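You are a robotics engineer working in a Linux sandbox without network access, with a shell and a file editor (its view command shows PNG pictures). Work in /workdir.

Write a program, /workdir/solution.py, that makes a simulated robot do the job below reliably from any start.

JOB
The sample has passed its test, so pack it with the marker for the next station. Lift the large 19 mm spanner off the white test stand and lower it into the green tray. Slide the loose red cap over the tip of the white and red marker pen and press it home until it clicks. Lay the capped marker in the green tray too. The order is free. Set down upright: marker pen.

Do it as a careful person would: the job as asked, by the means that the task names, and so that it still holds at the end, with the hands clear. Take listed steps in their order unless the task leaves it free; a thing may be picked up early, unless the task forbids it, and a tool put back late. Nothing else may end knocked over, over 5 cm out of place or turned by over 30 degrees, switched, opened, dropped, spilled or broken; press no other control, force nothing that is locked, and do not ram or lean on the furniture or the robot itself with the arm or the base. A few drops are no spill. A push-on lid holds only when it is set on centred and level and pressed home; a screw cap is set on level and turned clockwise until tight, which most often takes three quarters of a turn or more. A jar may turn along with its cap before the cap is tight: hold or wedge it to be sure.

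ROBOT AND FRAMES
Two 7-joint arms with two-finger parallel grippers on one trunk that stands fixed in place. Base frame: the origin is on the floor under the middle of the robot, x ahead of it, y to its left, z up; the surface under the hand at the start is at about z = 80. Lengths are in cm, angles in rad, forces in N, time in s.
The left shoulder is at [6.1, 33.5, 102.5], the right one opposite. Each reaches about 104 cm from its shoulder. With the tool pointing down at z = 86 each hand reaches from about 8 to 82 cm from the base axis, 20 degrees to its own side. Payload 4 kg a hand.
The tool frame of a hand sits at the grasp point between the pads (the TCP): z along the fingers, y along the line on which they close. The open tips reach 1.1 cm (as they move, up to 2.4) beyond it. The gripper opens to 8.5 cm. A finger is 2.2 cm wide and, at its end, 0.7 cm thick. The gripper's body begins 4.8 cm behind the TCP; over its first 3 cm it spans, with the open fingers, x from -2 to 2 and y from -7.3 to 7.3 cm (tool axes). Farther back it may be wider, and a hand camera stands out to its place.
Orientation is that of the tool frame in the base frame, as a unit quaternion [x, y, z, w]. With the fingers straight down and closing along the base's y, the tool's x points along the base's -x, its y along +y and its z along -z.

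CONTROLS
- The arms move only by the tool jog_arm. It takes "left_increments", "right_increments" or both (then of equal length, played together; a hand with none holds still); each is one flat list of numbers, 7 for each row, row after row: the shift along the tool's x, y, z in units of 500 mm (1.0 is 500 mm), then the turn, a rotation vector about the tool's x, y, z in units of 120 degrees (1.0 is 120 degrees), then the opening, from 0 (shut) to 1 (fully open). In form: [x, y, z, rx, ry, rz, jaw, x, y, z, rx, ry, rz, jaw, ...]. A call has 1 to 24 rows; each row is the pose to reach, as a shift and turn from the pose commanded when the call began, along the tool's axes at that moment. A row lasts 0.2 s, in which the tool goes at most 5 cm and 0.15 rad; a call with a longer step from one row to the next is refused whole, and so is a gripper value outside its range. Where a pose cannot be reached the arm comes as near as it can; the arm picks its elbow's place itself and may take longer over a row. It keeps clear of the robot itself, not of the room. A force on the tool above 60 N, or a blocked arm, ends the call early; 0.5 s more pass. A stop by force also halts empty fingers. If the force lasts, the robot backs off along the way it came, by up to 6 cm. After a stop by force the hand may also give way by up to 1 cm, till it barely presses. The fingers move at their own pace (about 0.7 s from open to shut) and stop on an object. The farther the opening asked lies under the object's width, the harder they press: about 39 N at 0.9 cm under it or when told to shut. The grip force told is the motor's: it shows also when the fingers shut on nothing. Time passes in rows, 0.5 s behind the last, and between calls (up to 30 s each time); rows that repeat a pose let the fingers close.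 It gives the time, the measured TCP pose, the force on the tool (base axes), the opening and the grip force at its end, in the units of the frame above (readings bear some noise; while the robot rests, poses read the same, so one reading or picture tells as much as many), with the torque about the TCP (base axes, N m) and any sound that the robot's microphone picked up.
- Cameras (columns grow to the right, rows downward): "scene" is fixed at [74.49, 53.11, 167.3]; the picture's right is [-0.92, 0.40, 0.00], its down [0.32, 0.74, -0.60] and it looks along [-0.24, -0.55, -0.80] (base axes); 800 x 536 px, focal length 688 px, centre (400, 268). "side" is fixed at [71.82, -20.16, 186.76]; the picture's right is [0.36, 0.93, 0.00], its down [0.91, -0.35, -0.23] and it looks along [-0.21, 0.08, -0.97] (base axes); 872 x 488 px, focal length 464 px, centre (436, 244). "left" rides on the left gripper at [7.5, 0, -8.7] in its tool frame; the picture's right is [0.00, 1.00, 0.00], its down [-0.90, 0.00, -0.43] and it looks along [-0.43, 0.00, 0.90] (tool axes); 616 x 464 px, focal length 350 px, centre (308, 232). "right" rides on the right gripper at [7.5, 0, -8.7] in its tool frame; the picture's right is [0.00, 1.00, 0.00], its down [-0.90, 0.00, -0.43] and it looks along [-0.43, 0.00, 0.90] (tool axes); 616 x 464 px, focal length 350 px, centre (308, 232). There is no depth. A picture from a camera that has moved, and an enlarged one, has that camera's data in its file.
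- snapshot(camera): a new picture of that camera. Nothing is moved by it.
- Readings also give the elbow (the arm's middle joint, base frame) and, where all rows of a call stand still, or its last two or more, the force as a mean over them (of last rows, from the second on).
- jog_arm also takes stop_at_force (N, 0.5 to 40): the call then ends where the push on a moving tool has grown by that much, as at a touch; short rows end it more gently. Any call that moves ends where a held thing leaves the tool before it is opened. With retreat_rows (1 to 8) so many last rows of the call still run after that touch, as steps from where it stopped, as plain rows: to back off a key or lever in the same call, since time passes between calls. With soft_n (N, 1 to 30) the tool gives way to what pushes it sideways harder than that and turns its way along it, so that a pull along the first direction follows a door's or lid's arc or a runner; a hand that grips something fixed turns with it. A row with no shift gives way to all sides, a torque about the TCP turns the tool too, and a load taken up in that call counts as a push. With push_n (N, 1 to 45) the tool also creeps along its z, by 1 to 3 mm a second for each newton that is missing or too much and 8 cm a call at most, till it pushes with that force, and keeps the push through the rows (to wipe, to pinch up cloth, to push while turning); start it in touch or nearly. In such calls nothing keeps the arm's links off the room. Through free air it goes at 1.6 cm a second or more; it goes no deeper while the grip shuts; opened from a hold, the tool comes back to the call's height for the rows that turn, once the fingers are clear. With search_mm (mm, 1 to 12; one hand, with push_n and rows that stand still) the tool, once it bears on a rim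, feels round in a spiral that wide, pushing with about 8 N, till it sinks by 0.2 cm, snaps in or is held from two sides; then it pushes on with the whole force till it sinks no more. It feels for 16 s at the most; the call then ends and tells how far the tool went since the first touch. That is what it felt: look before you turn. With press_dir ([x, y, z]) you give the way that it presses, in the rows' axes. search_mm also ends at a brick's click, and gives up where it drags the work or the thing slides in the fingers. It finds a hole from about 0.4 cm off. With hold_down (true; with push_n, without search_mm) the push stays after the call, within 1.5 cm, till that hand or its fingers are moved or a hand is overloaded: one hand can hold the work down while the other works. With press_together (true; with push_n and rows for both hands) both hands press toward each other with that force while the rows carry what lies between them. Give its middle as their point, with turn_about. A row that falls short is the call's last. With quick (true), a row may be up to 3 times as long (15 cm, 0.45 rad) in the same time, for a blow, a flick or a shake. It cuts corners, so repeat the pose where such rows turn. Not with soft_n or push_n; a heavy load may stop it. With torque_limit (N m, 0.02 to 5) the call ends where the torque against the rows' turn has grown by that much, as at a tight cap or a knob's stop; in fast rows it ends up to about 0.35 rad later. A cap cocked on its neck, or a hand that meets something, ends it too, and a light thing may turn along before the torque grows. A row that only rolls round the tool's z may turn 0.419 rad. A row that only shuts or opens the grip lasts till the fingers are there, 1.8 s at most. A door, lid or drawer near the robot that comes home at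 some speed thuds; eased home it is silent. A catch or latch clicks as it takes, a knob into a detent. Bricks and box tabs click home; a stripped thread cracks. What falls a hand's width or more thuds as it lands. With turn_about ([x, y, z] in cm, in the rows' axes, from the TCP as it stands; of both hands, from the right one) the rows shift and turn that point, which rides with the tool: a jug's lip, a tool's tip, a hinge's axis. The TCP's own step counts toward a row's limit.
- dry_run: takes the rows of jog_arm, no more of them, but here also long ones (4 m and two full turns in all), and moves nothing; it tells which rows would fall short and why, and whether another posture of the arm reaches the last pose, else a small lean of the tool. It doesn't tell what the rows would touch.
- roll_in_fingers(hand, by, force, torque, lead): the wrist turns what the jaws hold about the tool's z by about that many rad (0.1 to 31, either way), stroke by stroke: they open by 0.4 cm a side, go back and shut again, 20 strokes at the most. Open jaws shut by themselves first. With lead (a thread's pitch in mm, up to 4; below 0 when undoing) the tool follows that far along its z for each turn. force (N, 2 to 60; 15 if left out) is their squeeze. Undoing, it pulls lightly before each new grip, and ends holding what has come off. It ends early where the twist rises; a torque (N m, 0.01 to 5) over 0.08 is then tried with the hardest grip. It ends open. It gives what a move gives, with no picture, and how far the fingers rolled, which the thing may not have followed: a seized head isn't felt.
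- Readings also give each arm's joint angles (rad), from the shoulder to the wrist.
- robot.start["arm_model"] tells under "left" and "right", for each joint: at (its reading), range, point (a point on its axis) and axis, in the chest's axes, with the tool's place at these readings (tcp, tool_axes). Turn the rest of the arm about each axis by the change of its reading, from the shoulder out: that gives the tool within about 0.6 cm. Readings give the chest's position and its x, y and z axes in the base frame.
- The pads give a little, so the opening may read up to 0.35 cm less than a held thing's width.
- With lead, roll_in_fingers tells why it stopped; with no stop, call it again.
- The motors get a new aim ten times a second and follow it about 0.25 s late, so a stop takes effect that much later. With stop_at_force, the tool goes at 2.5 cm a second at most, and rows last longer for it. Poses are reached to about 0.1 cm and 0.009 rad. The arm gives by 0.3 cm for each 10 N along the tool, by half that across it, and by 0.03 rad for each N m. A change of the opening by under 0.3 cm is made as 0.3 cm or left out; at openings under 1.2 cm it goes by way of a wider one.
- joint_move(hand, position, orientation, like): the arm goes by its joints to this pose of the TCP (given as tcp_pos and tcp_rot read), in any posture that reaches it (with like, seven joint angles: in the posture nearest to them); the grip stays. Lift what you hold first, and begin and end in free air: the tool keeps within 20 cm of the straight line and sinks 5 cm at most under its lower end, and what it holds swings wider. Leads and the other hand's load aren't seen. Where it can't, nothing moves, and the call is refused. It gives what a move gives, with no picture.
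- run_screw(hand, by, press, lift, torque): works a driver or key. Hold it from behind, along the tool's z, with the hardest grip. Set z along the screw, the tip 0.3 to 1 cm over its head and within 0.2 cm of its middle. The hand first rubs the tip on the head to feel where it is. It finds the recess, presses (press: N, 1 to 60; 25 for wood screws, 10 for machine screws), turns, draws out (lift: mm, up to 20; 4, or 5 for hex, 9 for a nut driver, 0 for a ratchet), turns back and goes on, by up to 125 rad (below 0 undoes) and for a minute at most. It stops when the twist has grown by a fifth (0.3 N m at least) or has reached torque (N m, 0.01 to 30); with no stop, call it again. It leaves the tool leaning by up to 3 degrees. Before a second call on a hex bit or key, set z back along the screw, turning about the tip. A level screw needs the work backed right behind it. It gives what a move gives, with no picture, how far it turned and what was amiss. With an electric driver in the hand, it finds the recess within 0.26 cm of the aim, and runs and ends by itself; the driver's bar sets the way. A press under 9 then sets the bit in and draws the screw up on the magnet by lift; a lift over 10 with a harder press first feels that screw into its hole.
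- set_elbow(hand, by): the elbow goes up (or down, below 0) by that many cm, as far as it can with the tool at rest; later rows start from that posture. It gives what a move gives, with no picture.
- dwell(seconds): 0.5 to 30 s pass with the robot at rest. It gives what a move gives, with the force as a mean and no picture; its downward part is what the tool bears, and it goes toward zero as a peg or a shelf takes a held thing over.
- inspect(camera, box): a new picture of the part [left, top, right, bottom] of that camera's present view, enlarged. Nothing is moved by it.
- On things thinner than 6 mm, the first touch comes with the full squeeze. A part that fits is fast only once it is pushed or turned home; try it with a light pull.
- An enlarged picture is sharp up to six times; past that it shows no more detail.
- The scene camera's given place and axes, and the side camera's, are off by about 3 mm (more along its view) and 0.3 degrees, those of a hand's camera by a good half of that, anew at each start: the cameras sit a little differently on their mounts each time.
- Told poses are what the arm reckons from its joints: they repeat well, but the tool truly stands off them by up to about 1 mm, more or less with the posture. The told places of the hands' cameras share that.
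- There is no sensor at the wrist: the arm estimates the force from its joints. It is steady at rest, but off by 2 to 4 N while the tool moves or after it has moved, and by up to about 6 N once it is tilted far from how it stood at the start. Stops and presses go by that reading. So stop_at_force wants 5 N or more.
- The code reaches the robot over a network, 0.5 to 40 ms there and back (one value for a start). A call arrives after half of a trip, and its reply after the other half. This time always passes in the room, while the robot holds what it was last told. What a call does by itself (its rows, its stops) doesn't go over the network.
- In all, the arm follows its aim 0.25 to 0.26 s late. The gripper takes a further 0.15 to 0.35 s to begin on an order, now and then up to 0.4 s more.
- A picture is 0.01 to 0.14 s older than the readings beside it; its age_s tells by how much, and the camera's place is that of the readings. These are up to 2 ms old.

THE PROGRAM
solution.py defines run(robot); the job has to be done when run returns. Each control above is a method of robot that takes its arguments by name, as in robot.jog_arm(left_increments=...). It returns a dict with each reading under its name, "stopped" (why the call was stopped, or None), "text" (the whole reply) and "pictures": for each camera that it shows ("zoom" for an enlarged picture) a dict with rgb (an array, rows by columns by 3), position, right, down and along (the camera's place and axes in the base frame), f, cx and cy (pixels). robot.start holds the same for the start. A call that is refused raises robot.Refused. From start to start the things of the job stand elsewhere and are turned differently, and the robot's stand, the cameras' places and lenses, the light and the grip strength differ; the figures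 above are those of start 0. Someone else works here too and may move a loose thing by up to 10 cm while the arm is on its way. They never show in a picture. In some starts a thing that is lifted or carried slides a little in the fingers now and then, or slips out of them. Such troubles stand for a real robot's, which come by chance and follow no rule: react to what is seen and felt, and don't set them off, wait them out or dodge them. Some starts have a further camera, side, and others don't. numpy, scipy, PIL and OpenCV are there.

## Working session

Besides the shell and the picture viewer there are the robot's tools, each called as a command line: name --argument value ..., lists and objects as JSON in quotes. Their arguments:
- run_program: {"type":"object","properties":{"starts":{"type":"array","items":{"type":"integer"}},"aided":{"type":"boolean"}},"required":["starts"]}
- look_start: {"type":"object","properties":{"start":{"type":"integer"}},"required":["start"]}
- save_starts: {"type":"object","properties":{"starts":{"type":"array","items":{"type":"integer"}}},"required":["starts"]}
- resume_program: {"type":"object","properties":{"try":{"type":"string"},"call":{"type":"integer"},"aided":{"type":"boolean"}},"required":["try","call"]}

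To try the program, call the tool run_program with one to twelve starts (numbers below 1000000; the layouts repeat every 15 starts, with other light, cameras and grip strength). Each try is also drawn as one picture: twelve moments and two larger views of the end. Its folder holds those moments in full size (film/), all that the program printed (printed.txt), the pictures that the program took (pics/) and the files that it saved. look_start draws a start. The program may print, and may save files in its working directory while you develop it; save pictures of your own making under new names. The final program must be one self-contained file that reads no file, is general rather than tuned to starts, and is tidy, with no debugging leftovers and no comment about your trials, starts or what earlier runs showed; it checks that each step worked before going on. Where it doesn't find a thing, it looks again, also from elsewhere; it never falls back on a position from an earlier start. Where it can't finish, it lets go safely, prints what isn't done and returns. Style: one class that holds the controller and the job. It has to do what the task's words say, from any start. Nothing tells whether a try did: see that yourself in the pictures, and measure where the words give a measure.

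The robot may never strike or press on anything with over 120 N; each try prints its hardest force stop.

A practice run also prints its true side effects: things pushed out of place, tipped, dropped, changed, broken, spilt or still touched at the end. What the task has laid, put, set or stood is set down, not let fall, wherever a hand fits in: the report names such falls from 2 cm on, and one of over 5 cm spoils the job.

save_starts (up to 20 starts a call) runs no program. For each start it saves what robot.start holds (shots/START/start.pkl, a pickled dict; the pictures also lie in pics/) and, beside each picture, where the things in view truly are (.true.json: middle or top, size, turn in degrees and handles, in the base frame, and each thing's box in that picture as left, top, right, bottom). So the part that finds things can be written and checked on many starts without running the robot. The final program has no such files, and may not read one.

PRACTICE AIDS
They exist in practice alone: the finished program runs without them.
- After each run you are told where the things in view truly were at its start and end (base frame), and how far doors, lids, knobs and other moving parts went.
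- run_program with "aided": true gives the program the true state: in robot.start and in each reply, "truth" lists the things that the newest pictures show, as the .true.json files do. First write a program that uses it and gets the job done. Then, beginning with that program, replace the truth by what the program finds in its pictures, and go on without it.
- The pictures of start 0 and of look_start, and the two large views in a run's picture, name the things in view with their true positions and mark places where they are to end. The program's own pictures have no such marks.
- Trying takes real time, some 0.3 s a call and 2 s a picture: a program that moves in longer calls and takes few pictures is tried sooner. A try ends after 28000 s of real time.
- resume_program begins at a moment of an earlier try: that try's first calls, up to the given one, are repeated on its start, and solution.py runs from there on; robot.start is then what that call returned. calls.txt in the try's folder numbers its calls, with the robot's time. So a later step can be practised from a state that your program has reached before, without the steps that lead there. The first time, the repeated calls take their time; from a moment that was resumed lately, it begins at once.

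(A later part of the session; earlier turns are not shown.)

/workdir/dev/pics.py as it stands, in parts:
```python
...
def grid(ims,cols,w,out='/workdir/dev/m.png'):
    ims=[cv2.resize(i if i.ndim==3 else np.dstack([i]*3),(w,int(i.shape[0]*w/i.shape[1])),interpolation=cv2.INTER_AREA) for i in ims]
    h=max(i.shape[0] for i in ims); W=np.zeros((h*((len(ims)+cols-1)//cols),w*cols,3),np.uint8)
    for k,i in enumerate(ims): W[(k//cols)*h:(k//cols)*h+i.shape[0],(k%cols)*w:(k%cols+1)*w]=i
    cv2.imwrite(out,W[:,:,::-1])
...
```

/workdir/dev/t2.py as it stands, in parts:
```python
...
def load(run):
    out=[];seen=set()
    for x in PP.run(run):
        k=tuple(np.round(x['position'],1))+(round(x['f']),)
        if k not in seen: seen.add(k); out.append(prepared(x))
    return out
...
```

run_program --starts '[1,2,3,4,5,6]' --aided true

```text
start 1: the program ran to its end; ended at 215 s after 118 calls; force stops 0; side effects: none; picture: runs/013_start1/film.png
truly, at the start (base frame, cm): spanner middle [83.2, -17.9, 85.6], turned -82.0 degrees; pass tray top [69.2, 46.3, 80.4], turned -10.0 degrees; marker pen middle [66.9, 3.1, 80.9], turned -90.0 degrees; anvil middle [62.8, -70.0, 112.9], slid to -0.0 (shut -3.0, open 3.5); handwheel middle [62.4, -70.0, 100.9], turned to -0.0 degrees (shut -1350.0, open 1560.0); marker cap middle [60.9, -7.0, 82.2], turned -90.0 degrees; stop key middle [78.7, 15.0, 87.9], slid to -0.0 (shut 0.0, open 0.2); list key middle [78.5, 11.3, 87.9], slid to -0.0 (shut 0.0, open 0.2); save key middle [78.4, 15.0, 85.7], slid to -0.0 (shut 0.0, open 0.2); end point knob middle [77.5, 8.1, 86.3], turned to 0.0 degrees (shut -60.0, open 60.0); start key middle [78.3, 13.1, 85.7], slid to -0.0 (shut 0.0, open 0.2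); mode key middle [78.3, 11.3, 85.7], slid to -0.0 (shut 0.0, open 0.2)
truly, at the end (base frame, cm): spanner middle [69.1, 46.2, 80.9], turned 22.0 degrees; pass tray top [69.2, 46.3, 80.4], turned -10.0 degrees; marker pen middle [60.7, 54.2, 86.3], turned -66.0 degrees; marker cap middle [60.7, 54.3, 91.4], turned 144.0 degrees; anvil middle [62.8, -70.0, 112.9], slid to -0.0 (shut -3.0, open 3.5); bottle cap middle [69.7, -28.0, 88.8], turned -98.0 degrees; handwheel middle [62.4, -70.0, 100.9], turned to -0.0 degrees (shut -1350.0, open 1560.0); waste beaker middle [68.5, -39.6, 83.1], turned -140.0 degrees; bottle cap middle [70.2, -23.0, 88.8], turned -123.0 degrees; water beaker middle [69.0, -33.4, 83.1], turned -138.0 degrees; chrome electrolyte bottle middle [69.7, -28.0, 84.7], turned -98.0 degrees; pass tray middle [69.2, 46.3, 83.0], turned -10.0 degrees; nickel electrolyte bottle middle [70.2, -23.0, 84.7], turned -123.0 degrees
truly, parts that move: anvil slides from -30 (shut) to 35 (open) mm: -0 at the start, -0 to -0 on the way, -0 at the end; handwheel turns from -1350 (shut) to 1560 (open) degrees: -0 at the start, -0 to -0 on the way, -0 at the end; stop key slides from 0 (shut) to 2 (open) mm: -0 at the start, -0 to -0 on the way, -0 at the end; list key slides from 0 (shut) to 2 (open) mm: -0 at the start, -0 to -0 on the way, -0 at the end; save key slides from 0 (shut) to 2 (open) mm: -0 at the start, -0 to -0 on the way, -0 at the end; end point knob turns from -60 (shut) to 60 (open) degrees: 0 at the start, 0 to 0 on the way, 0 at the end; start key slides from 0 (shut) to 2 (open) mm: -0 at the start, -0 to -0 on the way, -0 at the end; mode key slides from 0 (shut) to 2 (open) mm: -0 at the start, -0 to -0 on the way, -0 at the end
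Done.
calls 118 pictures 28 time 215.3

start 2: the program ran to its end; ended at 203 s after 127 calls; force stops 0; side effects: none; picture: runs/013_start2/film.png
truly, at the start (base frame, cm): spanner middle [78.2, -27.9, 85.6], turned -82.0 degrees; pass tray top [55.9, 22.0, 80.4], turned -10.0 degrees; marker pen middle [61.9, -6.9, 80.9], turned -90.0 degrees; pass tray middle [55.9, 22.0, 83.0], turned -10.0 degrees; marker cap middle [55.9, -17.0, 82.2], turned -90.0 degrees; bottle cap middle [65.2, -33.0, 88.8], turned -123.0 degrees; bottle cap middle [64.7, -38.0, 88.8], turned -98.0 degrees; stop key middle [73.7, 5.0, 87.9], slid to -0.0 (shut 0.0, open 0.2); save key middle [73.4, 5.0, 85.7], slid to -0.0 (shut 0.0, open 0.2); list key middle [73.5, 1.3, 87.9], slid to -0.0 (shut 0.0, open 0.2); start key middle [73.3, 3.1, 85.7], slid to -0.0 (shut 0.0, open 0.2); nickel electrolyte bottle middle [65.2, -33.0, 84.7], turned -123.0 degrees; mode key middle [73.3, 1.3, 85.7], slid to -0.0 (shut 0.0, open 0.2); left tilt foot middle [73.4, 15.5, 81.9], turned to -0.0 degrees (shut 0.0, open 95.0); end point knob middle [72.5, -1.8, 86.3], turned to 0.0 degrees (shut -60.0, open 60.0); chrome electrolyte bottle middle [64.7, -38.0, 84.7], turned -98.0 degrees
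truly, at the end (base frame, cm): spanner middle [55.9, 22.3, 80.9], turned -43.0 degrees; pass tray top [55.9, 22.0, 80.4], turned -10.0 degrees; marker pen middle [66.8, 26.6, 86.3], turned -78.0 degrees; bottle cap middle [64.7, -38.0, 88.8], turned -98.0 degrees; bottle cap middle [65.2, -33.0, 88.8], turned -123.0 degrees; marker cap middle [66.7, 26.5, 91.4], turned -53.0 degrees; chrome electrolyte bottle middle [64.7, -38.0, 84.7], turned -98.0 degrees; water beaker middle [64.0, -43.3, 83.1], turned -138.0 degrees; nickel electrolyte bottle middle [65.2, -33.0, 84.7], turned -123.0 degrees; waste beaker middle [63.5, -49.6, 83.1], turned -140.0 degrees; pass tray middle [55.9, 22.0, 83.0], turned -10.0 degrees; anvil middle [57.8, -80.0, 112.9], slid to -0.0 (shut -3.0, open 3.5); test cell middle [81.3, -30.4, 97.1], slid to -0.2 (shut -0.2, open 0.4); handwheel middle [57.4, -80.0, 100.9], turned to -0.0 degrees (shut -1350.0, open 1560.0)
truly, parts that move: stop key slides from 0 (shut) to 2 (open) mm: -0 at the start, -0 to -0 on the way, -0 at the end; save key slides from 0 (shut) to 2 (open) mm: -0 at the start, -0 to -0 on the way, -0 at the end; list key slides from 0 (shut) to 2 (open) mm: -0 at the start, -0 to -0 on the way, -0 at the end; start key slides from 0 (shut) to 2 (open) mm: -0 at the start, -0 to -0 on the way, -0 at the end; mode key slides from 0 (shut) to 2 (open) mm: -0 at the start, -0 to -0 on the way, -0 at the end; left tilt foot turns from 0 (shut) to 95 (open) degrees: -0 at the start, -0 to -0 on the way, -0 at the end; end point knob turns from -60 (shut) to 60 (open) degrees: 0 at the start, 0 to 0 on the way, 0 at the end; balance knob turns from -120 (shut) to 120 (open) degrees: 0 at the start, 0 to 0 on the way, 0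 at the end
Done.
calls 127 pictures 41 time 203.1

start 3: the program ran to its end; ended at 211 s after 117 calls; force stops 0; side effects: none; picture: runs/013_start3/film.png
truly, at the start (base frame, cm): spanner middle [78.2, -17.9, 85.6], turned -82.0 degrees; pass tray top [55.9, 38.4, 80.4], turned -71.0 degrees; marker pen middle [61.9, 3.1, 80.9], turned -90.0 degrees; handwheel middle [57.4, -70.0, 100.9], turned to -0.0 degrees (shut -1350.0, open 1560.0); anvil middle [57.8, -70.0, 112.9], slid to -0.0 (shut -3.0, open 3.5); load lever middle [61.6, -83.9, 94.2], turned to -0.0 degrees (shut 0.0, open 60.0); pass tray middle [55.9, 38.4, 83.0], turned -71.0 degrees; stop key middle [73.7, 15.0, 87.9], slid to -0.0 (shut 0.0, open 0.2); list key middle [73.5, 11.3, 87.9], slid to -0.0 (shut 0.0, open 0.2); save key middle [73.4, 15.0, 85.7], slid to -0.0 (shut 0.0, open 0.2); marker cap middle [55.9, -7.0, 82.2], turned -90.0 degrees; start key middle [73.3, 13.1, 85.7], slid to -0.0 (shut 0.0, open 0.2); end point knob middle [72.5, 8.2, 86.3], turned to 0.0 degrees (shut -60.0, open 60.0); mode key middle [73.3, 11.3, 85.7], slid to -0.0 (shut 0.0, open 0.2); waste beaker middle [63.5, -39.6, 83.1], turned -140.0 degrees; reset button middle [72.4, 4.3, 86.0], slid to -0.0 (shut 0.0, open 0.2)
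truly, at the end (base frame, cm): spanner middle [55.6, 38.4, 80.9], turned -39.0 degrees; pass tray top [55.9, 38.4, 80.4], turned -71.0 degrees; marker pen middle [58.4, 49.4, 86.3], turned -50.0 degrees; marker cap middle [58.4, 49.5, 91.4], turned -153.0 degrees; pass tray middle [55.9, 38.4, 83.0], turned -71.0 degrees; bottle cap middle [64.7, -28.0, 88.8], turned -98.0 degrees; anvil middle [57.8, -70.0, 112.9], slid to -0.0 (shut -3.0, open 3.5); handwheel middle [57.4, -70.0, 100.9], turned to -0.0 degrees (shut -1350.0, open 1560.0); waste beaker middle [63.5, -39.6, 83.1], turned -140.0 degrees; bottle cap middle [65.2, -23.0, 88.8], turned -123.0 degrees; water beaker middle [64.0, -33.3, 83.1], turned -138.0 degrees; chrome electrolyte bottle middle [64.7, -28.0, 84.7], turned -98.0 degrees; nickel electrolyte bottle middle [65.2, -23.0, 84.7], turned -123.0 degrees
truly, parts that move: handwheel turns from -1350 (shut) to 1560 (open) degrees: -0 at the start, -0 to -0 on the way, -0 at the end; anvil slides from -30 (shut) to 35 (open) mm: -0 at the start, -0 to -0 on the way, -0 at the end; load lever turns from 0 (shut) to 60 (open) degrees: -0 at the start, -0 to -0 on the way, -0 at the end; stop key slides from 0 (shut) to 2 (open) mm: -0 at the start, -0 to -0 on the way, -0 at the end; list key slides from 0 (shut) to 2 (open) mm: -0 at the start, -0 to -0 on the way, -0 at the end; save key slides from 0 (shut) to 2 (open) mm: -0 at the start, -0 to -0 on the way, -0 at the end; start key slides from 0 (shut) to 2 (open) mm: -0 at the start, -0 to -0 on the way, -0 at the end; end point knob turns from -60 (shut) to 60 (open) degrees: 0 at the start, 0 to 0 on the way, 0 at the end
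Done.
calls 117 pictures 28 time 211.3

start 4: the program ran to its end; ended at 199 s after 116 calls; force stops 0; side effects: none; picture: runs/013_start4/film.png
truly, at the start (base frame, cm): spanner middle [78.2, -22.9, 85.6], turned -82.0 degrees; pass tray top [53.2, 24.9, 80.4], turned 90.0 degrees; marker pen middle [61.9, -1.9, 80.9], turned -90.0 degrees; bottle cap middle [64.7, -33.0, 88.8], turned -98.0 degrees; bottle cap middle [65.2, -28.0, 88.8], turned -123.0 degrees; chrome electrolyte bottle middle [64.7, -33.0, 84.7], turned -98.0 degrees; nickel electrolyte bottle middle [65.2, -28.0, 84.7], turned -123.0 degrees; water beaker middle [64.0, -38.4, 83.1], turned -138.0 degrees; marker cap middle [55.9, -12.0, 82.2], turned -90.0 degrees; waste beaker middle [63.5, -44.6, 83.1], turned -140.0 degrees; pass tray middle [53.2, 24.9, 83.0], turned 90.0 degrees; test cell middle [81.3, -25.4, 97.1], slid to -0.2 (shut -0.2, open 0.4); rubber pad middle [77.5, -23.8, 84.5], turned -90.0 degrees; stop key middle [73.7, 10.0, 87.9], slid to -0.0 (shut 0.0, open 0.2); test head middle [87.0, -23.7, 101.9], slid to 9.0 (shut 0.0, open 10.0); list key middle [73.5, 6.3, 87.9], slid to -0.0 (shut 0.0, open 0.2)
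truly, at the end (base frame, cm): spanner middle [53.1, 25.3, 80.9], turned -57.0 degrees; pass tray top [53.2, 24.9, 80.4], turned 90.0 degrees; marker pen middle [59.7, 34.4, 86.3], turned 33.0 degrees; marker cap middle [59.6, 34.4, 91.4], turned -119.0 degrees; bottle cap middle [64.7, -33.0, 88.8], turned -98.0 degrees; bottle cap middle [65.2, -28.0, 88.8], turned -123.0 degrees; pass tray middle [53.2, 24.9, 83.0], turned 90.0 degrees; waste beaker middle [63.5, -44.6, 83.1], turned -140.0 degrees; water beaker middle [64.0, -38.4, 83.1], turned -138.0 degrees; chrome electrolyte bottle middle [64.7, -33.0, 84.7], turned -98.0 degrees; nickel electrolyte bottle middle [65.2, -28.0, 84.7], turned -123.0 degrees; anvil middle [57.8, -75.0, 112.9], slid to -0.0 (shut -3.0, open 3.5); handwheel middle [57.4, -75.0, 100.9], turned to -0.0 degrees (shut -1350.0, open 1560.0); test cell middle [81.3, -25.4, 97.1], slid to -0.2 (shut -0.2, open 0.4)
truly, parts that move: test cell slides from -2 (shut) to 4 (open) mm: -2 at the start, -2 to -2 on the way, -2 at the end; stop key slides from 0 (shut) to 2 (open) mm: -0 at the start, -0 to -0 on the way, -0 at the end; test head slides from 0 (shut) to 100 (open) mm: 90 at the start, 90 to 90 on the way, 90 at the end; list key slides from 0 (shut) to 2 (open) mm: -0 at the start, -0 to -0 on the way, -0 at the end; save key slides from 0 (shut) to 2 (open) mm: -0 at the start, -0 to -0 on the way, -0 at the end; start key slides from 0 (shut) to 2 (open) mm: -0 at the start, -0 to -0 on the way, -0 at the end; mode key slides from 0 (shut) to 2 (open) mm: -0 at the start, -0 to -0 on the way, -0 at the end; balance knob turns from -120 (shut) to 120 (open) degrees: 0 at the start, 0 to 0 on the way, 0 at the end
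Done.
calls 116 pictures 29 time 199.4

start 5: the program ran to its end; ended at 218 s after 129 calls; force stops 0; side effects: none; picture: runs/013_start5/film.png
truly, at the start (base frame, cm): spanner middle [78.2, -22.9, 85.6], turned -82.0 degrees; pass tray top [60.7, 17.7, 80.4], turned 91.0 degrees; marker pen middle [61.9, -1.9, 80.9], turned -90.0 degrees; pass tray middle [60.7, 17.7, 83.0], turned 91.0 degrees; handwheel middle [57.4, -75.0, 100.9], turned to -0.0 degrees (shut -1350.0, open 1560.0); stop key middle [73.7, 10.0, 87.9], slid to -0.0 (shut 0.0, open 0.2); list key middle [73.5, 6.3, 87.9], slid to -0.0 (shut 0.0, open 0.2); save key middle [73.4, 10.0, 85.7], slid to -0.0 (shut 0.0, open 0.2); end point knob middle [72.5, 3.2, 86.3], turned to 0.0 degrees (shut -60.0, open 60.0); start key middle [73.3, 8.1, 85.7], slid to -0.0 (shut 0.0, open 0.2); marker cap middle [55.9, -12.0, 82.2], turned -90.0 degrees; mode key middle [73.3, 6.3, 85.7], slid to -0.0 (shut 0.0, open 0.2); reset button middle [72.4, -0.7, 86.0], slid to -0.0 (shut 0.0, open 0.2); balance knob middle [72.4, -3.3, 86.5], turned to 0.0 degrees (shut -120.0, open 120.0); left tilt foot middle [73.4, 20.5, 81.9], turned to -0.0 degrees (shut 0.0, open 95.0); right tilt foot middle [72.7, -4.3, 81.9], turned to -0.0 degrees (shut 0.0, open 95.0)
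truly, at the end (base frame, cm): spanner middle [61.2, 18.1, 80.9], turned -122.0 degrees; pass tray top [60.7, 17.7, 80.4], turned 91.0 degrees; marker pen middle [54.3, 27.4, 86.3], turned 79.0 degrees; marker cap middle [54.3, 27.5, 91.4], turned -163.0 degrees; bottle cap middle [64.7, -33.0, 88.8], turned -98.0 degrees; bottle cap middle [65.2, -28.0, 88.8], turned -123.0 degrees; waste beaker middle [63.5, -44.6, 83.1], turned -140.0 degrees; water beaker middle [64.0, -38.3, 83.1], turned -138.0 degrees; chrome electrolyte bottle middle [64.7, -33.0, 84.7], turned -98.0 degrees; nickel electrolyte bottle middle [65.2, -28.0, 84.7], turned -123.0 degrees; handwheel middle [57.4, -75.0, 100.9], turned to -0.0 degrees (shut -1350.0, open 1560.0); pass tray middle [60.7, 17.7, 83.0], turned 91.0 degrees; test cell middle [81.3, -25.4, 97.1], slid to -0.2 (shut -0.2, open 0.4)
truly, parts that move: handwheel turns from -1350 (shut) to 1560 (open) degrees: -0 at the start, -0 to -0 on the way, -0 at the end; stop key slides from 0 (shut) to 2 (open) mm: -0 at the start, -0 to -0 on the way, -0 at the end; list key slides from 0 (shut) to 2 (open) mm: -0 at the start, -0 to -0 on the way, -0 at the end; save key slides from 0 (shut) to 2 (open) mm: -0 at the start, -0 to -0 on the way, -0 at the end; end point knob turns from -60 (shut) to 60 (open) degrees: 0 at the start, 0 to 0 on the way, 0 at the end; start key slides from 0 (shut) to 2 (open) mm: -0 at the start, -0 to -0 on the way, -0 at the end; mode key slides from 0 (shut) to 2 (open) mm: -0 at the start, -0 to -0 on the way, -0 at the end; reset button slides from 0 (shut) to 2 (open) mm: -0 at the start, -0 to -0 on the way, -0 at the end
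Setback: the marker slipped out of the right hand.
Setback: the spanner slipped out of the right hand.
Done.
calls 129 pictures 33 time 217.6

start 6: the program ran to its end; ended at 630 s after 470 calls; force stops 0; side effects: marker/cap tipped; marker on the floor; chrome bottle was pushed out of place; nickel bottle was pushed out of place; marker was dropped, not set down; picture: runs/013_start6/film.png
truly, at the start (base frame, cm): spanner middle [83.2, -27.9, 85.6], turned -82.0 degrees; pass tray top [61.3, 13.9, 80.4], turned 68.0 degrees; marker pen middle [66.9, -6.9, 80.9], turned -90.0 degrees; bottle cap middle [70.2, -33.0, 88.8], turned -123.0 degrees; marker cap middle [60.9, -17.0, 82.2], turned -90.0 degrees; bottle cap middle [69.7, -38.0, 88.8], turned -98.0 degrees; nickel electrolyte bottle middle [70.2, -33.0, 84.7], turned -123.0 degrees; chrome electrolyte bottle middle [69.7, -38.0, 84.7], turned -98.0 degrees; water beaker middle [69.0, -43.4, 83.1], turned -138.0 degrees; waste beaker middle [68.5, -49.6, 83.1], turned -140.0 degrees; pass tray middle [61.3, 13.9, 83.0], turned 68.0 degrees; test cell middle [86.3, -30.4, 97.1], slid to -0.2 (shut -0.2, open 0.4); balance knob middle [77.4, -8.3, 86.5], turned to 0.0 degrees (shut -120.0, open 120.0); rubber pad middle [82.5, -28.8, 84.5], turned -90.0 degrees; right tilt foot middle [77.7, -9.3, 81.9], turned to -0.0 degrees (shut 0.0, open 95.0)
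truly, at the end (base frame, cm): spanner middle [61.4, 14.1, 80.9], turned 100.0 degrees; pass tray top [61.3, 13.9, 80.4], turned 68.0 degrees; marker pen middle [54.1, -52.8, 0.9], turned -96.0 degrees; bottle cap middle [66.3, -37.9, 88.8], turned -61.0 degrees; chrome electrolyte bottle middle [66.3, -37.9, 84.7], turned -61.0 degrees; bottle cap middle [61.7, -15.1, 88.8], turned 162.0 degrees; water beaker middle [69.0, -43.4, 83.1], turned -138.0 degrees; waste beaker middle [68.5, -49.6, 83.1], turned -140.0 degrees; nickel electrolyte bottle middle [61.7, -15.1, 84.7], turned 162.0 degrees; pass tray middle [61.3, 13.9, 83.0], turned 68.0 degrees
truly, parts that move: test cell slides from -2 (shut) to 4 (open) mm: -2 at the start, -2 to -2 on the way, -2 at the end; balance knob turns from -120 (shut) to 120 (open) degrees: 0 at the start, 0 to 0 on the way, 0 at the end; right tilt foot turns from 0 (shut) to 95 (open) degrees: -0 at the start, -0 to -0 on the way, -0 at the end; stop key slides from 0 (shut) to 2 (open) mm: -0 at the start, -0 to -0 on the way, -0 at the end; list key slides from 0 (shut) to 2 (open) mm: -0 at the start, -0 to -0 on the way, -0 at the end; save key slides from 0 (shut) to 2 (open) mm: -0 at the start, -0 to -0 on the way, -0 at the end; start key slides from 0 (shut) to 2 (open) mm: -0 at the start, -0 to -0 on the way, -0 at the end; mode key slides from 0 (shut) to 2 (open) mm: -0 at the start, -0 to -0 on the way, -0 at the end
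Setback: the right hand didn't get hold of the marker.
Setback: the cap slipped out of the left hand.
Setback: the left arm was stopped: stopped in row 12 (left hand): the arm was blocked; the commanded pose is now the measured one.
Setback: the left arm fell short.
Setback: the left arm fell short.
Setback: the left arm fell short.
Setback: the right arm was stopped: stopped in row 9 (left hand): the arm was blocked (hand on the other arm); the commanded pose is now the measured one.
Setback: the fingers met something on their way to the spanner.
Setback: the fingers met something on their way to the spanner.
Setback: the marker is out of reach.
Setback: the marker is out of reach.
Setback: the marker is out of reach.
Setback: the marker is out of reach.
Setback: the marker is out of reach.
Setback: the marker is out of reach.
Setback: the marker is out of reach.
Setback: the marker is out of reach.
Setback: the marker is out of reach.
Setback: the marker is out of reach.
Setback: the marker is out of reach.
Setback: the marker is out of reach.
Not done: the cap is not on the marker; the marker does not stand in the tray.
calls 470 pictures 94 time 629.9
```

```bash
cd /workdir; sed -n 1,60p runs/013_start6/log.txt | sed 's/ cpu.*//' | cut -c1-210
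```

```text
#10 17s search tray (61.39 13.80 80.00 h68.4 e0.0) [0.38, 0.38, 0.38, 0.38] n6 true ([61.3, 13.9, 83.0], 68.0, 0, 10)
#10 17s search cap (61.07 -17.11 82.20 h0.0 e90.0) [0.54, 0.17, 0.17, 0.21] n6 true ([60.9, -17.0, 82.2], -90.0, 0, 10)
#10 17s search marker (67.01 -7.04 80.90 h0.4 e0.0) [0.28, 0.16, 0.17, 0.14] n6 true ([66.9, -6.9, 80.9], -90.0, 90, 10)
#10 17s search spanner (83.18 -27.83 85.65 h-81.8 e0.0) [0.26, 0.26, 0.11, 0.14] n6 true ([83.2, -27.9, 85.6], -82.0, 0, 10)
#12 17s survey pad [ 83.29491984 -28.61712632  85.15      ]
#13 17s best_grasp left cap tool (61.07 -16.73 84.13 h90.0 e-20.0) z [ 0.   -0.34 -0.94] in thing [1.93 0.38 0.  ] crowd 0.00
#16 40s search cap (60.96 -17.17 82.20 h0.0 e90.0) [0.56, 0.39, 0.39, 0.33] n2 true ([60.9, -17.0, 82.2], -90.0, 0, 16)
   #18 jog left ['stop_at_force'] [60.93, -16.83, 84.14] F [-0.3, 0.1, 1.3] w 4.03 
#21 48s pick left cap True grip (0.29 0.00 1.92 h180.0 e-69.8) w 2.05
#24 53s best_grasp right marker tool (68.17 -7.30 82.80 h-1.0 e9.9) z [ 0.17  0.14 -0.98] in thing [ 1.16 -0.27  1.9 ] crowd 0.31
#27 56s search marker (67.01 -7.07 80.90 h0.2 e0.0) [0.23, 0.11, 0.12, 0.12] n2 true ([66.9, -6.9, 80.9], -90.0, 90, 27)
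   #29 jog right ['stop_at_force'] [68.23, -7.36, 82.81] F [-1.5, 0.4, -0.3] w 4.03 
>> Setback: the right hand didn't get hold of the marker.
#37 68s search marker (59.78 -7.16 80.90 h0.2 e0.0) [0.19, 0.14, 0.19, 0.11] n2 true ([59.6, -7.0, 80.9], -90.0, 90, 37)
#38 68s best_grasp right marker tool (59.64 -7.16 82.53 h0.2 e5.0) z [ 0.09  0.   -1.  ] in thing [-0.14  0.    1.63] crowd 0.02
#41 71s search marker (59.70 -7.15 80.90 h0.2 e0.0) [0.21, 0.11, 0.12, 0.12] n2 true ([59.6, -7.0, 80.9], -90.0, 90, 41)
   #43 jog right ['stop_at_force'] [59.58, -7.16, 82.48] F [-1.7, 1.5, 1.5] w 4.03 
#46 80s pick right marker True grip (-0.00 0.00 1.60 h0.0 e5.2) w 1.76
#46 80s meeting (62.00 -18.00 88.00 h120.0 e45.0) right z [-0.15  0.77 -0.62] left z [ 0.01 -0.69 -0.73]
   #49 jog left [] [56.96, -8.78, 98.67] F [0.1, 0.4, 0.8] w 0.0 heard: thud | stopped in row 16 (left hand): the held thing left the tool
>> Setback: the cap slipped out of the left hand.
#53 93s search cap NOT SEEN [0.11, 0.05, 0.05, 0.05] n2 true ([59.8, -25.4, 80.8], 78.0, 90, 53)
#57 99s search cap (60.01 -25.53 80.90 h163.4 e0.0) [0.5, 0.5, 0.51, 0.51] n2 true ([59.8, -25.4, 80.8], 78.0, 90, 57)
#60 103s best_grasp left cap tool (58.73 -25.15 82.68 h-16.6 e30.0) z [ 0.48 -0.14 -0.87] in thing [ 1.33 -0.    1.78] crowd 0.00
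#63 108s search cap (59.87 -25.30 80.90 h167.9 e0.0) [0.56, 0.56, 0.56, 0.56] n2 true ([59.8, -25.4, 80.8], 78.0, 90, 63)
   #65 jog left ['stop_at_force'] [58.6, -24.94, 82.58] F [0.1, 0.6, 0.6] w 4.0 
#68 116s pick left cap True grip (0.19 0.00 2.33 h180.0 e-30.2) w 1.76
#68 116s meeting (62.00 -18.00 88.00 h60.0 e25.0) right z [-0.21  0.64 -0.74] left z [ 0.51 -0.61 -0.6 ]
   #70 jog left [] [57.91, -25.84, 96.83] F [-1.1, 2.8, -0.8] w 1.76 left hand out of reach, approached as far as the arm can: row 11 (row 11: joint 4 at its end (1 is at the shoulder); short by 0.7 cm and 0.0 
>> Setback: the left arm was stopped: stopped in row 12 (left hand): the arm was blocked; the commanded pose is now the measured one.
#70 124s meeting (62.00 -18.00 88.00 h60.0 e25.0) right z [-0.21  0.64 -0.74] left z [ 0.51 -0.61 -0.6 ]
   #71 jog right [] [62.34, -19.0, 89.13] F [3.1, -3.1, 0.6] w 1.8 stops so far: 1
   #72 jog left [] [57.89, -25.8, 97.24] F [1.5, 0.5, -0.7] w 1.76 left hand out of reach, approached as far as the arm can: row 1 (row 1: joint 4 at its end (1 is at the shoulder); short by 0.9 cm and 0.0 rad)
>> Setback: the left arm fell short.
#72 126s meeting (62.00 -18.00 88.00 h60.0 e25.0) right z [-0.21  0.64 -0.74] left z [ 0.51 -0.61 -0.6 ]
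   #73 jog right [] [62.37, -19.07, 89.16] F [-1.6, -0.9, -1.4] w 1.8 stops so far: 1
   #74 jog left [] [57.81, -25.69, 98.09] F [0.9, 0.6, -0.2] w 1.76 left hand out of reach, approached as far as the arm can: row 1 (row 1: joint 4 at its end (1 is at the shoulder); short by 1.0 cm and 0.0 rad
>> Setback: the left arm fell short.
#74 128s meeting (62.00 -18.00 88.00 h60.0 e25.0) right z [-0.21  0.64 -0.74] left z [ 0.51 -0.61 -0.6 ]
   #75 jog right [] [62.29, -18.99, 89.29] F [-2.0, -0.7, -1.1] w 1.8 stops so far: 1
   #76 jog left [] [57.65, -25.56, 98.99] F [-0.1, 0.2, 0.1] w 1.76 left hand out of reach, approached as far as the arm can: row 1 (row 1: joint 4 at its end (1 is at the shoulder); short by 1.0 cm and 0.0 rad
>> Setback: the left arm fell short.
   #77 dry left hand would fall short: row 1, 2, 3, 4 (row 1: joint 4 at its end (1 is at the shoulder); short by 0.9 cm and 0.0 rad; another posture of the arm reaches the last pose)
   #78 dry left hand would fall short: row 1, 2, 3, 4, 5 (row 1: joint 4 at its end (1 is at the shoulder); short by 0.9 cm and 0.0 rad; another posture of the arm reaches the last pose)
   #79 dry left hand would fall short: row 1, 2, 3 (row 1: joint 4 at its end (1 is at the shoulder); short by 0.9 cm and 0.0 rad; another posture of the arm reaches the last pose)
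   #80 dry left hand would fall short: row 1, 2, 3 (row 1: joint 4 at its end (1 is at the shoulder); short by 0.9 cm and 0.0 rad; another posture of the arm reaches the last pose)
   #81 dry left hand would fall short: row 1, 2, 3 (row 1: joint 4 at its end (1 is at the shoulder); short by 0.9 cm and 0.0 rad; another posture of the arm reaches the last pose)
   #82 dry left hand would fall short: row 1, 2, 3 (row 1: joint 4 at its end (1 is at the shoulder); short by 0.9 cm and 0.0 rad; another posture of the arm reaches the last pose)
#82 130s put left tray=False False tray(61.39 13.80 80.00 h68.4 e0.0) spanner(83.18 -27.83 85.65 h-81.8 e0.0)
   #83 dry right hand would fall short: row 2, 3, 4, 5, 6, 7, 8, 9, 10, 11 (row 2: the arm would meet the other arm; short by 0.5 cm and 0.035 rad; no clear posture reaches the last pose from here)
   #84 dry right hand would fall short: row 2, 3, 4, 5, 6, 7, 8, 9 (row 2: the arm would meet the other arm; short by 1.0 cm and 0.052 rad; no clear posture reaches the last pose from here)
   #85 dry right hand would fall short: row 2, 3, 4, 5, 6, 7, 8, 9, 10, 11 (row 2: the arm would meet the other arm; short by 0.9 cm and 0.052 rad; no clear posture reaches the last pose from here)
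   #86 dry right hand would fall short: row 21, 22 (row 21: the arm would meet the other arm; short by 3.8 cm and 0.0 rad; no clear posture reaches the last pose from here)
   #87 dry right hand would fall short: row 5, 6, 7, 8, 9, 10, 11, 12, 13, 14, 15, 16, 17, 18, 19, 20, 21, 22 (row 5: the arm would meet the other arm; short by 0.3 cm and 0.07 rad; no clear posture reaches the
   #88 dry right hand would fall short: row 2, 3, 4, 5, 6, 7, 8, 9 (row 2: the arm would meet the other arm; short by 1.2 cm and 0.07 rad; no clear posture reaches the last pose from here)
#88 130s put right tray=False False tray(61.39 13.80 80.00 h68.4 e0.0) spanner(83.18 -27.83 85.65 h-81.8 e0.0)
   #90 jog right [] [60.24, -28.53, 91.24] F [-1.2, 0.0, -1.8] w 1.8 stops so far: 2 | stopped in row 9 (left hand): the arm was blocked (hand on the other arm)
>> Setback: the right arm was stopped: stopped in row 9 (left hand): the arm was blocked (hand on the other arm); the commanded pose is now the measured one.
   #92 jog right [] [58.22, -49.79, 88.97] F [-2.2, -1.6, 0.1] w 1.8 stops so far: 2
#92 136s best_grasp left spanner None
```

View /workdir/runs/013_start6/film.png

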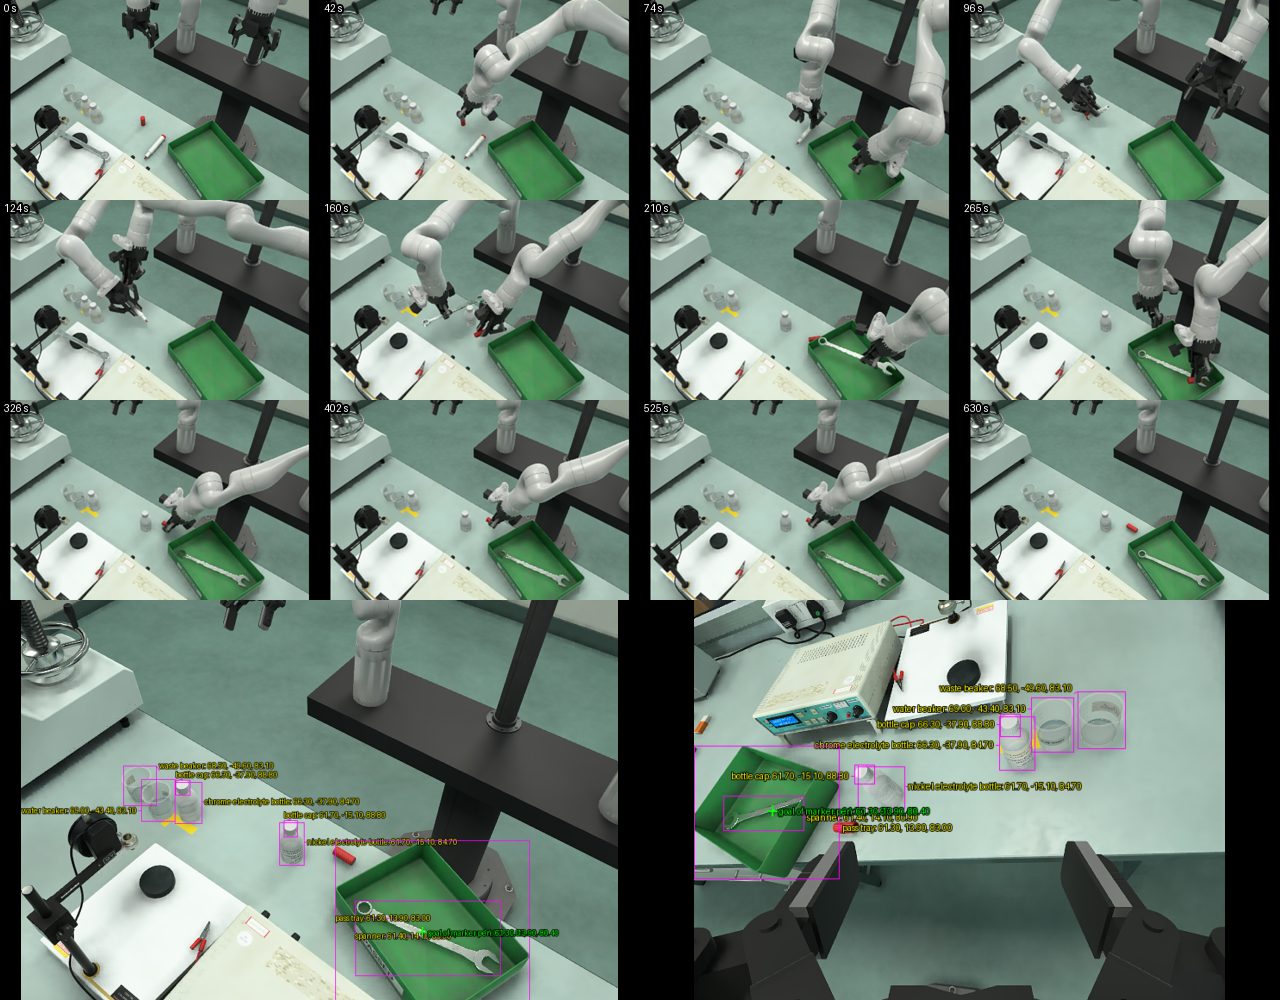

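```bash
cd /workdir; sed -n 61,84p runs/013_start6/log.txt | grep -v ' dry ' | sed 's/ cpu.*//' | cut -c1-190; echo; for s in 1 2 3 4 5; do echo == $s; grep -E 'sight_joint|meeting|>>|heard|put |look_in_hand' runs/013_start$s/log.txt | sed 's/ cpu.*//; s/tray([^)]*)//' | cut -c1-175; done
```

```text
#92 136s pick left spanner False 
   #94 jog left [] [62.99, -5.78, 89.03] F [1.3, 1.0, 0.7] w 1.8 stops so far: 2
#95 140s best_grasp right spanner tool (82.22 -23.69 86.90 h95.4 e-9.6) z [ 0.29 -0.13 -0.95] in thing [-4.23 -0.36  1.25] crowd 0.27
   #96 jog right [] [78.76, -22.14, 98.27] F [-1.1, 0.8, 0.7] w 6.52 heard: thud, thud | stops so far: 2
#97 145s search spanner (83.18 -27.85 85.65 h-82.2 e0.0) [0.26, 0.26, 0.14, 0.13] n1 true ([83.2, -27.9, 85.6], -82.0, 0, 97)
   #98 jog right [] [80.52, -22.87, 92.5] F [-2.3, 0.1, 1.7] w 4.03 stops so far: 2
   #99 jog right ['stop_at_force'] [82.25, -23.73, 86.92] F [-1.0, 0.9, 1.9] w 4.03 stops so far: 2
   #100 jog right [] [82.24, -23.71, 86.93] F [-1.2, 1.1, 0.9] w 4.03 stops so far: 2
   #101 jog right [] [82.24, -23.71, 86.94] F [-1.3, 1.2, 0.9] w 1.66 stops so far: 2
   #102 jog right [] [82.25, -23.69, 89.46] F [-1.2, 1.8, -2.3] w 1.66 stops so far: 2
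#102 155s pick right spanner True grip (-3.95 0.00 2.02 h180.0 e9.5) w 1.66
#102 155s put right tray=True False tray(61.39 13.80 80.00 h68.4 e0.0)
   #107 jog right [] [66.82, -20.43, 91.25] F [-1.6, -0.5, -2.6] w 1.66 stops so far: 2
   #108 jog right [] [59.46, -19.0, 85.23] F [-0.7, -0.5, -1.5] w 1.66 stops so far: 2
#110 164s look_in_hand right True grip (-4.05 0.00 2.82 h180.0 e12.7) at (57.73 -14.85 83.18 h106.1 e-3.3) [0.17, 0.2, 0.18] true ([57.9, -14.9, 83.8], 105.0, 2, 110)
   #112 jog right [] [56.54, -19.56, 85.83] F [0.3, 0.5, -2.7] w 1.66 stops so far: 2
   #113 jog right ['stop_at_force'] [56.45, -19.55, 83.84] F [-1.0, 0.4, -0.8] w 1.66 stops so far: 2
   #114 jog right ['stop_at_force'] [56.53, -19.59, 82.82] F [-2.4, 0.0, 1.4] w 1.66 stops so far: 2 | stopped in row 11 (right hand): touch
   #115 jog right ['stop_at_force'] [56.53, -19.59, 82.82] F [-2.3, 0.1, 1.7] w 1.66 stops so far: 2 | stopped in row 4 (right hand): touch
   #116 jog right [] [56.49, -19.61, 82.99] F [-2.6, 0.1, -2.1] w 1.66 stops so far: 2
   #117 jog right [] [56.49, -19.61, 83.03] F [-2.6, -0.4, -0.7] w 4.03 stops so far: 2

== 1
#32 64s meeting (61.00 -9.00 88.00 h90.0 e45.0) right z [-0.25  0.8  -0.55] left z [-0.25 -0.73 -0.64]
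#36 74s look_in_hand left True grip (0.10 0.00 1.84 h-180.0 e-73.1) at (61.10 0.34 97.41 h92.1 e45.4) [0.41, 0.41, 0.41] true ([60.9, 0.1, 97.3], -155.0, 45, 36)
#37 74s look_in_hand right True grip (0.09 0.00 1.70 h0.0 e13.4) at (61.03 -9.09 87.97 h90.6 e41.9) [0.37, 0.37, 0.37] true ([61.0, -9.2, 87.8], 3.0, 45, 37)
#40 76s sight_joint [ 9.34  0.28 -0.08]
#43 77s sight_joint [ 9.44 -0.01  0.04]
   #45 jog left ['push_n', 'press_dir'] [62.02, -4.88, 91.56] F [-2.5, 12.5, 10.2] w 2.05 heard: snap
#48 87s look_in_hand left True grip (1.51 0.00 6.69 h180.0 e-74.7) at (61.21 -10.78 86.35 h88.3 e41.7) [0.35, 0.35, 0.35] true ([61.0, -11.2, 86.3], 2.0, 48, 48)
#57 104s look_in_hand left True grip (1.47 0.00 6.81 h-180.0 e-74.0) at (60.72 54.47 94.73 h116.9 e89.6) [0.36, 0.36, 0.36] true ([60.6, 54.5, 94.5], -66.0, 0, 57)
#64 116s put left tray=True True spanner(83.41 -17.83 85.65 h-82.5 e0.0)  pen(60.87 54.10 86.30 h124.9 e90.0)
#76 141s put right tray=True False  pen(60.87 54.10 86.30 h124.9 e90.0)
#80 146s look_in_hand right True grip (-4.09 0.00 1.78 h180.0 e4.3) at (56.04 -4.99 83.79 h-90.3 e0.7) [0.19, 0.19, 0.16] true ([56.1, -5.0, 83.7], -90.0, 0, 80)
#88 157s put right tray=False True  pen(60.87 54.10 86.30 h124.9 e90.0) spanner(56.00 -5.00 80.50 h-90.0 e0.0)
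#105 191s look_in_hand left True grip (0.30 0.00 2.08 h0.0 e1.5) at (69.36 46.37 89.23 h21.8 e-1.2) [0.22, 0.22, 0.22] true ([69.2, 46.2, 89.1], 22.0, 1, 105)
#113 203s put left tray=True True pen(60.87 54.10 86.30 h124.9 e90.0)  spanner(69.23 46.33 80.90 h21.8 e0.0)
>> Done.
>> calls 118 pictures 28 time 215.3
== 2
#32 66s meeting (57.00 -18.00 88.00 h90.0 e25.0) right z [-0.25  0.56 -0.79] left z [ 0.33 -0.81 -0.48]
#37 79s look_in_hand left True grip (1.40 0.00 0.77 h180.0 e-86.3) at (55.70 -5.62 94.22 h108.4 e28.6) [0.46, 0.54, 0.53] true ([57.1, -6.2, 93.6], 14.0, 65, 37)
#38 79s look_in_hand right True grip (-0.72 0.00 2.13 h0.0 e10.0) at (56.85 -17.87 87.44 h89.8 e25.7) [0.39, 0.39, 0.39] true ([56.9, -17.9, 88.0], 3.0, 65, 38)
#41 81s sight_joint [ 8.35 -0.82 -0.59]
#44 82s sight_joint [ 9.12 -0.04  0.02]
#48 88s look_in_hand left True grip (0.39 0.00 2.68 h180.0 e-82.0) at (57.38 -8.92 92.21 h84.5 e24.3) [0.22, 0.22, 0.22] true ([57.5, -8.3, 92.5], -3.0, 70, 48)
#49 88s look_in_hand right True grip (-0.74 0.00 2.21 h-0.0 e10.6) at (56.88 -18.29 87.13 h89.7 e24.5) [0.38, 0.38, 0.38] true ([56.9, -18.3, 87.8], 2.0, 65, 49)
#52 89s sight_joint [ 9.77  0.25 -0.68]
#55 90s sight_joint [ 9.43 -0.01 -0.09]
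#60 104s look_in_hand left True grip (-0.56 0.00 4.28 h-180.0 e-77.8) at (59.12 -12.34 90.09 h83.6 e21.5) [0.12, 0.17, 0.17] true ([58.1, -10.5, 91.2], 3.0, 69, 60)
#61 104s look_in_hand right True grip (-0.77 0.00 2.27 h0.0 e11.1) at (57.25 -20.56 86.16 h88.4 e22.1) [0.39, 0.39, 0.39] true ([57.4, -20.6, 86.9], 0.0, 67, 61)
#64 105s sight_joint [ 9.26  1.02 -0.71]
#67 106s sight_joint [9.53 0.41 0.02]
#70 107s sight_joint [ 9.61 -0.05 -0.09]
#73 108s sight_joint [9.57 0.03 0.04]
   #75 jog left ['push_n', 'press_dir'] [58.02, -15.78, 88.86] F [-3.6, 17.4, 8.7] w 2.04 heard: snap
#78 119s look_in_hand left True grip (1.80 0.00 6.94 h180.0 e-73.9) at (57.02 -23.53 85.85 h84.1 e20.9) [0.17, 0.19, 0.27] true ([57.1, -23.5, 85.7], -3.0, 69, 78)
#88 134s look_in_hand left True grip (1.79 0.00 6.93 h-180.0 e-73.6) at (66.50 26.25 94.79 h-114.1 e89.7) [0.3, 0.31, 0.31] true ([66.7, 26.2, 94.8], -80.0, 0, 88)
#95 146s put left tray=True True spanner(77.96 -27.83 85.65 h-82.7 e0.0)  pen(66.59 26.53 86.30 h-69.0 e90.0)
#113 178s look_in_hand right True grip (-4.14 0.00 1.79 h-180.0 e10.1) at (55.87 21.91 89.59 h-41.0 e-0.6) [0.28, 0.28, 0.28] true ([55.7, 22.0, 89.3], -41.0, 0, 113)
#121 191s put right tray=True True pen(66.59 26.53 86.30 h-69.0 e90.0)  spanner(55.87 21.84 80.90 h-42.2 e0.0)
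>> Done.
>> calls 127 pictures 41 time 203.1
== 3
#33 68s meeting (57.00 -9.00 88.00 h90.0 e45.0) right z [-0.26  0.74 -0.62] left z [-0.25 -0.73 -0.63]
#36 76s look_in_hand left True grip (0.10 0.00 2.15 h180.0 e-77.8) at (57.00 -0.01 97.16 h85.8 e44.4) [0.44, 0.44, 0.44] true ([56.7, 0.0, 97.3], -101.0, 45, 36)
#37 76s look_in_hand right True grip (0.14 0.00 1.60 h-0.0 e6.3) at (57.03 -8.99 88.18 h90.0 e43.5) [0.38, 0.38, 0.38] true ([57.0, -8.9, 88.1], 4.0, 45, 37)
#40 78s sight_joint [ 9.48  0.12 -0.08]
#43 79s sight_joint [ 9.38 -0.03  0.03]
   #46 jog left ['push_n', 'press_dir'] [57.7, -4.77, 92.07] F [0.6, 12.6, 10.9] w 1.8 heard: snap
#49 90s look_in_hand left True grip (1.22 0.00 7.34 h-180.0 e-74.9) at (57.05 -10.81 86.49 h93.5 e44.1) [0.33, 0.33, 0.33] true ([57.1, -10.6, 86.7], 5.0, 46, 49)
#57 106s look_in_hand left True grip (1.22 0.00 7.32 h180.0 e-75.0) at (58.67 49.40 94.82 h-172.9 e89.8) [0.38, 0.38, 0.38] true ([58.7, 49.3, 95.1], -50.0, 0, 57)
#64 119s put left tray=True True spanner(78.05 -17.79 85.65 h-82.9 e0.0)  pen(58.43 49.45 86.30 h139.3 e90.0)
#75 141s put right tray=True False  pen(58.43 49.45 86.30 h139.3 e90.0)
#79 146s look_in_hand right True grip (-3.75 0.00 2.18 h-180.0 e12.1) at (52.09 -4.77 83.81 h-89.6 e-1.9) [0.2, 0.2, 0.2] true ([52.1, -5.2, 83.8], -90.0, 3, 79)
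#87 157s put right tray=False True  pen(58.43 49.45 86.30 h139.3 e90.0) spanner(52.00 -5.00 80.50 h-90.0 e0.0)
#104 186s look_in_hand left True grip (-0.04 0.00 2.45 h-0.0 e1.8) at (55.55 38.40 88.93 h-38.5 e-2.0) [0.29, 0.29, 0.29] true ([55.7, 38.3, 89.1], -39.0, 1, 104)
#112 200s put left tray=True True pen(58.43 49.45 86.30 h139.3 e90.0)  spanner(55.50 38.47 80.90 h-38.6 e0.0)
>> Done.
>> calls 117 pictures 28 time 211.3
== 4
#32 62s meeting (56.00 -13.00 88.00 h90.0 e45.0) right z [-0.26  0.74 -0.62] left z [-0.25 -0.73 -0.63]
#36 73s look_in_hand left True grip (0.23 0.00 2.24 h-180.0 e-73.0) at (56.09 -3.92 96.97 h93.1 e45.5) [0.46, 0.46, 0.46] true ([56.3, -3.7, 97.1], -156.0, 45, 36)
#37 73s look_in_hand right True grip (0.58 0.00 1.75 h0.0 e6.6) at (56.00 -12.90 87.97 h90.7 e43.5) [0.36, 0.36, 0.36] true ([56.0, -13.0, 88.0], 3.0, 45, 37)
#40 74s sight_joint [ 9.69 -0.15 -0.09]
#43 76s sight_joint [ 9.42 -0.01  0.04]
   #45 jog left ['push_n', 'press_dir'] [56.42, -8.71, 91.9] F [0.1, 13.0, 10.3] w 2.03 heard: snap
#48 86s look_in_hand left True grip (1.65 0.00 7.15 h-180.0 e-74.4) at (55.74 -14.71 86.28 h88.9 e43.4) [0.35, 0.35, 0.35] true ([55.9, -14.7, 86.5], 1.0, 47, 48)
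#56 100s look_in_hand left True grip (1.65 0.00 6.94 h-180.0 e-74.9) at (59.45 34.32 95.11 h71.6 e89.6) [0.41, 0.41, 0.41] true ([59.6, 34.3, 95.1], 34.0, 0, 56)
#63 112s put left tray=True True spanner(78.28 -22.92 85.65 h-81.8 e0.0)  pen(59.50 34.46 86.30 h-134.9 e90.0)
#74 133s put right tray=True False  pen(59.50 34.46 86.30 h-134.9 e90.0)
#78 138s look_in_hand right True grip (-3.83 0.00 1.97 h-180.0 e11.3) at (51.94 -9.10 83.94 h-89.7 e-0.8) [0.21, 0.21, 0.2] true ([52.0, -9.1, 83.8], -90.0, 0, 78)
#86 148s put right tray=False True  pen(59.50 34.46 86.30 h-134.9 e90.0) spanner(52.00 -9.00 80.50 h-90.0 e0.0)
#102 176s look_in_hand left True grip (0.11 0.00 1.89 h-0.0 e-0.0) at (53.35 24.78 89.39 h-58.2 e-0.3) [0.22, 0.22, 0.22] true ([53.3, 24.9, 89.3], -58.0, 0, 102)
#110 188s put left tray=True True pen(59.50 34.46 86.30 h-134.9 e90.0)  spanner(53.12 25.14 80.90 h-57.1 e0.0)
>> Done.
>> calls 116 pictures 29 time 199.4
== 5
#32 66s meeting (57.00 -14.00 88.00 h90.0 e45.0) right z [-0.26  0.74 -0.62] left z [-0.25 -0.73 -0.63]
>> Setback: the marker slipped out of the right hand.
#47 87s meeting (57.00 -14.00 88.00 h90.0 e45.0) right z [ 0.    0.7  -0.71] left z [-0.26 -0.68 -0.68]
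#50 96s look_in_hand left True grip (0.32 0.00 1.97 h-180.0 e-72.0) at (56.95 -4.76 97.25 h94.0 e45.1) [0.43, 0.43, 0.43] true ([56.9, -4.8, 97.2], -169.0, 45, 50)
#51 96s look_in_hand right True grip (-0.60 0.00 1.60 h-0.0 e-1.8) at (56.96 -14.04 87.99 h90.0 e46.3) [0.33, 0.33, 0.33] true ([56.9, -14.1, 87.8], 73.0, 43, 51)
#54 97s sight_joint [9.55 0.08 0.14]
#57 98s sight_joint [ 9.46 -0.02  0.06]
   #59 jog left ['push_n', 'press_dir'] [57.63, -10.05, 92.13] F [-3.5, 11.7, 11.8] w 2.04 heard: snap
#62 109s look_in_hand left True grip (1.75 0.00 6.78 h180.0 e-74.8) at (56.94 -15.50 86.23 h86.1 e46.3) [0.35, 0.35, 0.35] true ([56.7, -15.7, 86.2], 73.0, 44, 62)
#70 122s look_in_hand left True grip (1.79 0.00 6.60 h180.0 e-75.2) at (54.43 27.04 94.98 h2.9 e89.4) [0.34, 0.34, 0.34] true ([54.2, 26.9, 94.7], 79.0, 1, 70)
#77 134s put left tray=True True spanner(78.20 -22.90 86.14 h-81.4 e-0.4)  pen(54.65 27.51 86.30 h-178.6 e90.0)
#90 155s put right tray=True False  pen(54.65 27.51 86.30 h-178.6 e90.0)
>> Setback: the spanner slipped out of the right hand.
#115 192s look_in_hand left True grip (0.12 0.00 2.35 h-0.0 e30.0) at (61.53 18.50 88.62 h-120.7 e0.3) [0.17, 0.18, 0.18] true ([61.5, 18.4, 88.2], -121.0, 5, 115)
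#123 206s put left tray=True True pen(54.65 27.51 86.30 h-178.6 e90.0)  spanner(61.14 18.24 80.90 h-122.0 e0.0)
>> Done.
>> calls 129 pictures 33 time 217.6
```

```bash
cd /workdir/dev; cat > maps.py <<'E'
import sys,pickle,numpy as np,cv2,pics as PP
ims=[]
for r in sys.argv[1:]:
    m=pickle.load(open(f'/workdir/runs/{r}/map.pkl','rb')); h=(m['field']<0).sum(axis=2)
    im=np.zeros(h.shape+(3,),np.uint8); im[m['bare']]=(60,90,140); im[h>0]=np.stack([100+14*h,14*h,0*h],-1)[h>0]
    im=cv2.resize(im[::-1,::-1],None,fx=5,fy=5,interpolation=cv2.INTER_NEAREST)
    for y in range(-60,80,20): cv2.putText(im,str(y),(int((75-y)*5)-10,340),0,.4,(255,255,255))
    for x in range(40,100,10): cv2.putText(im,str(x),(0,int((100-x)*5)+4),0,.4,(255,255,255))
    cv2.putText(im,r,(300,12),0,.5,(255,255,255)); ims.append(im)
PP.grid(ims,2,700)
E
python3 maps.py 013_start{1,2,3,4,5,6}
```

```text
(no output)
```

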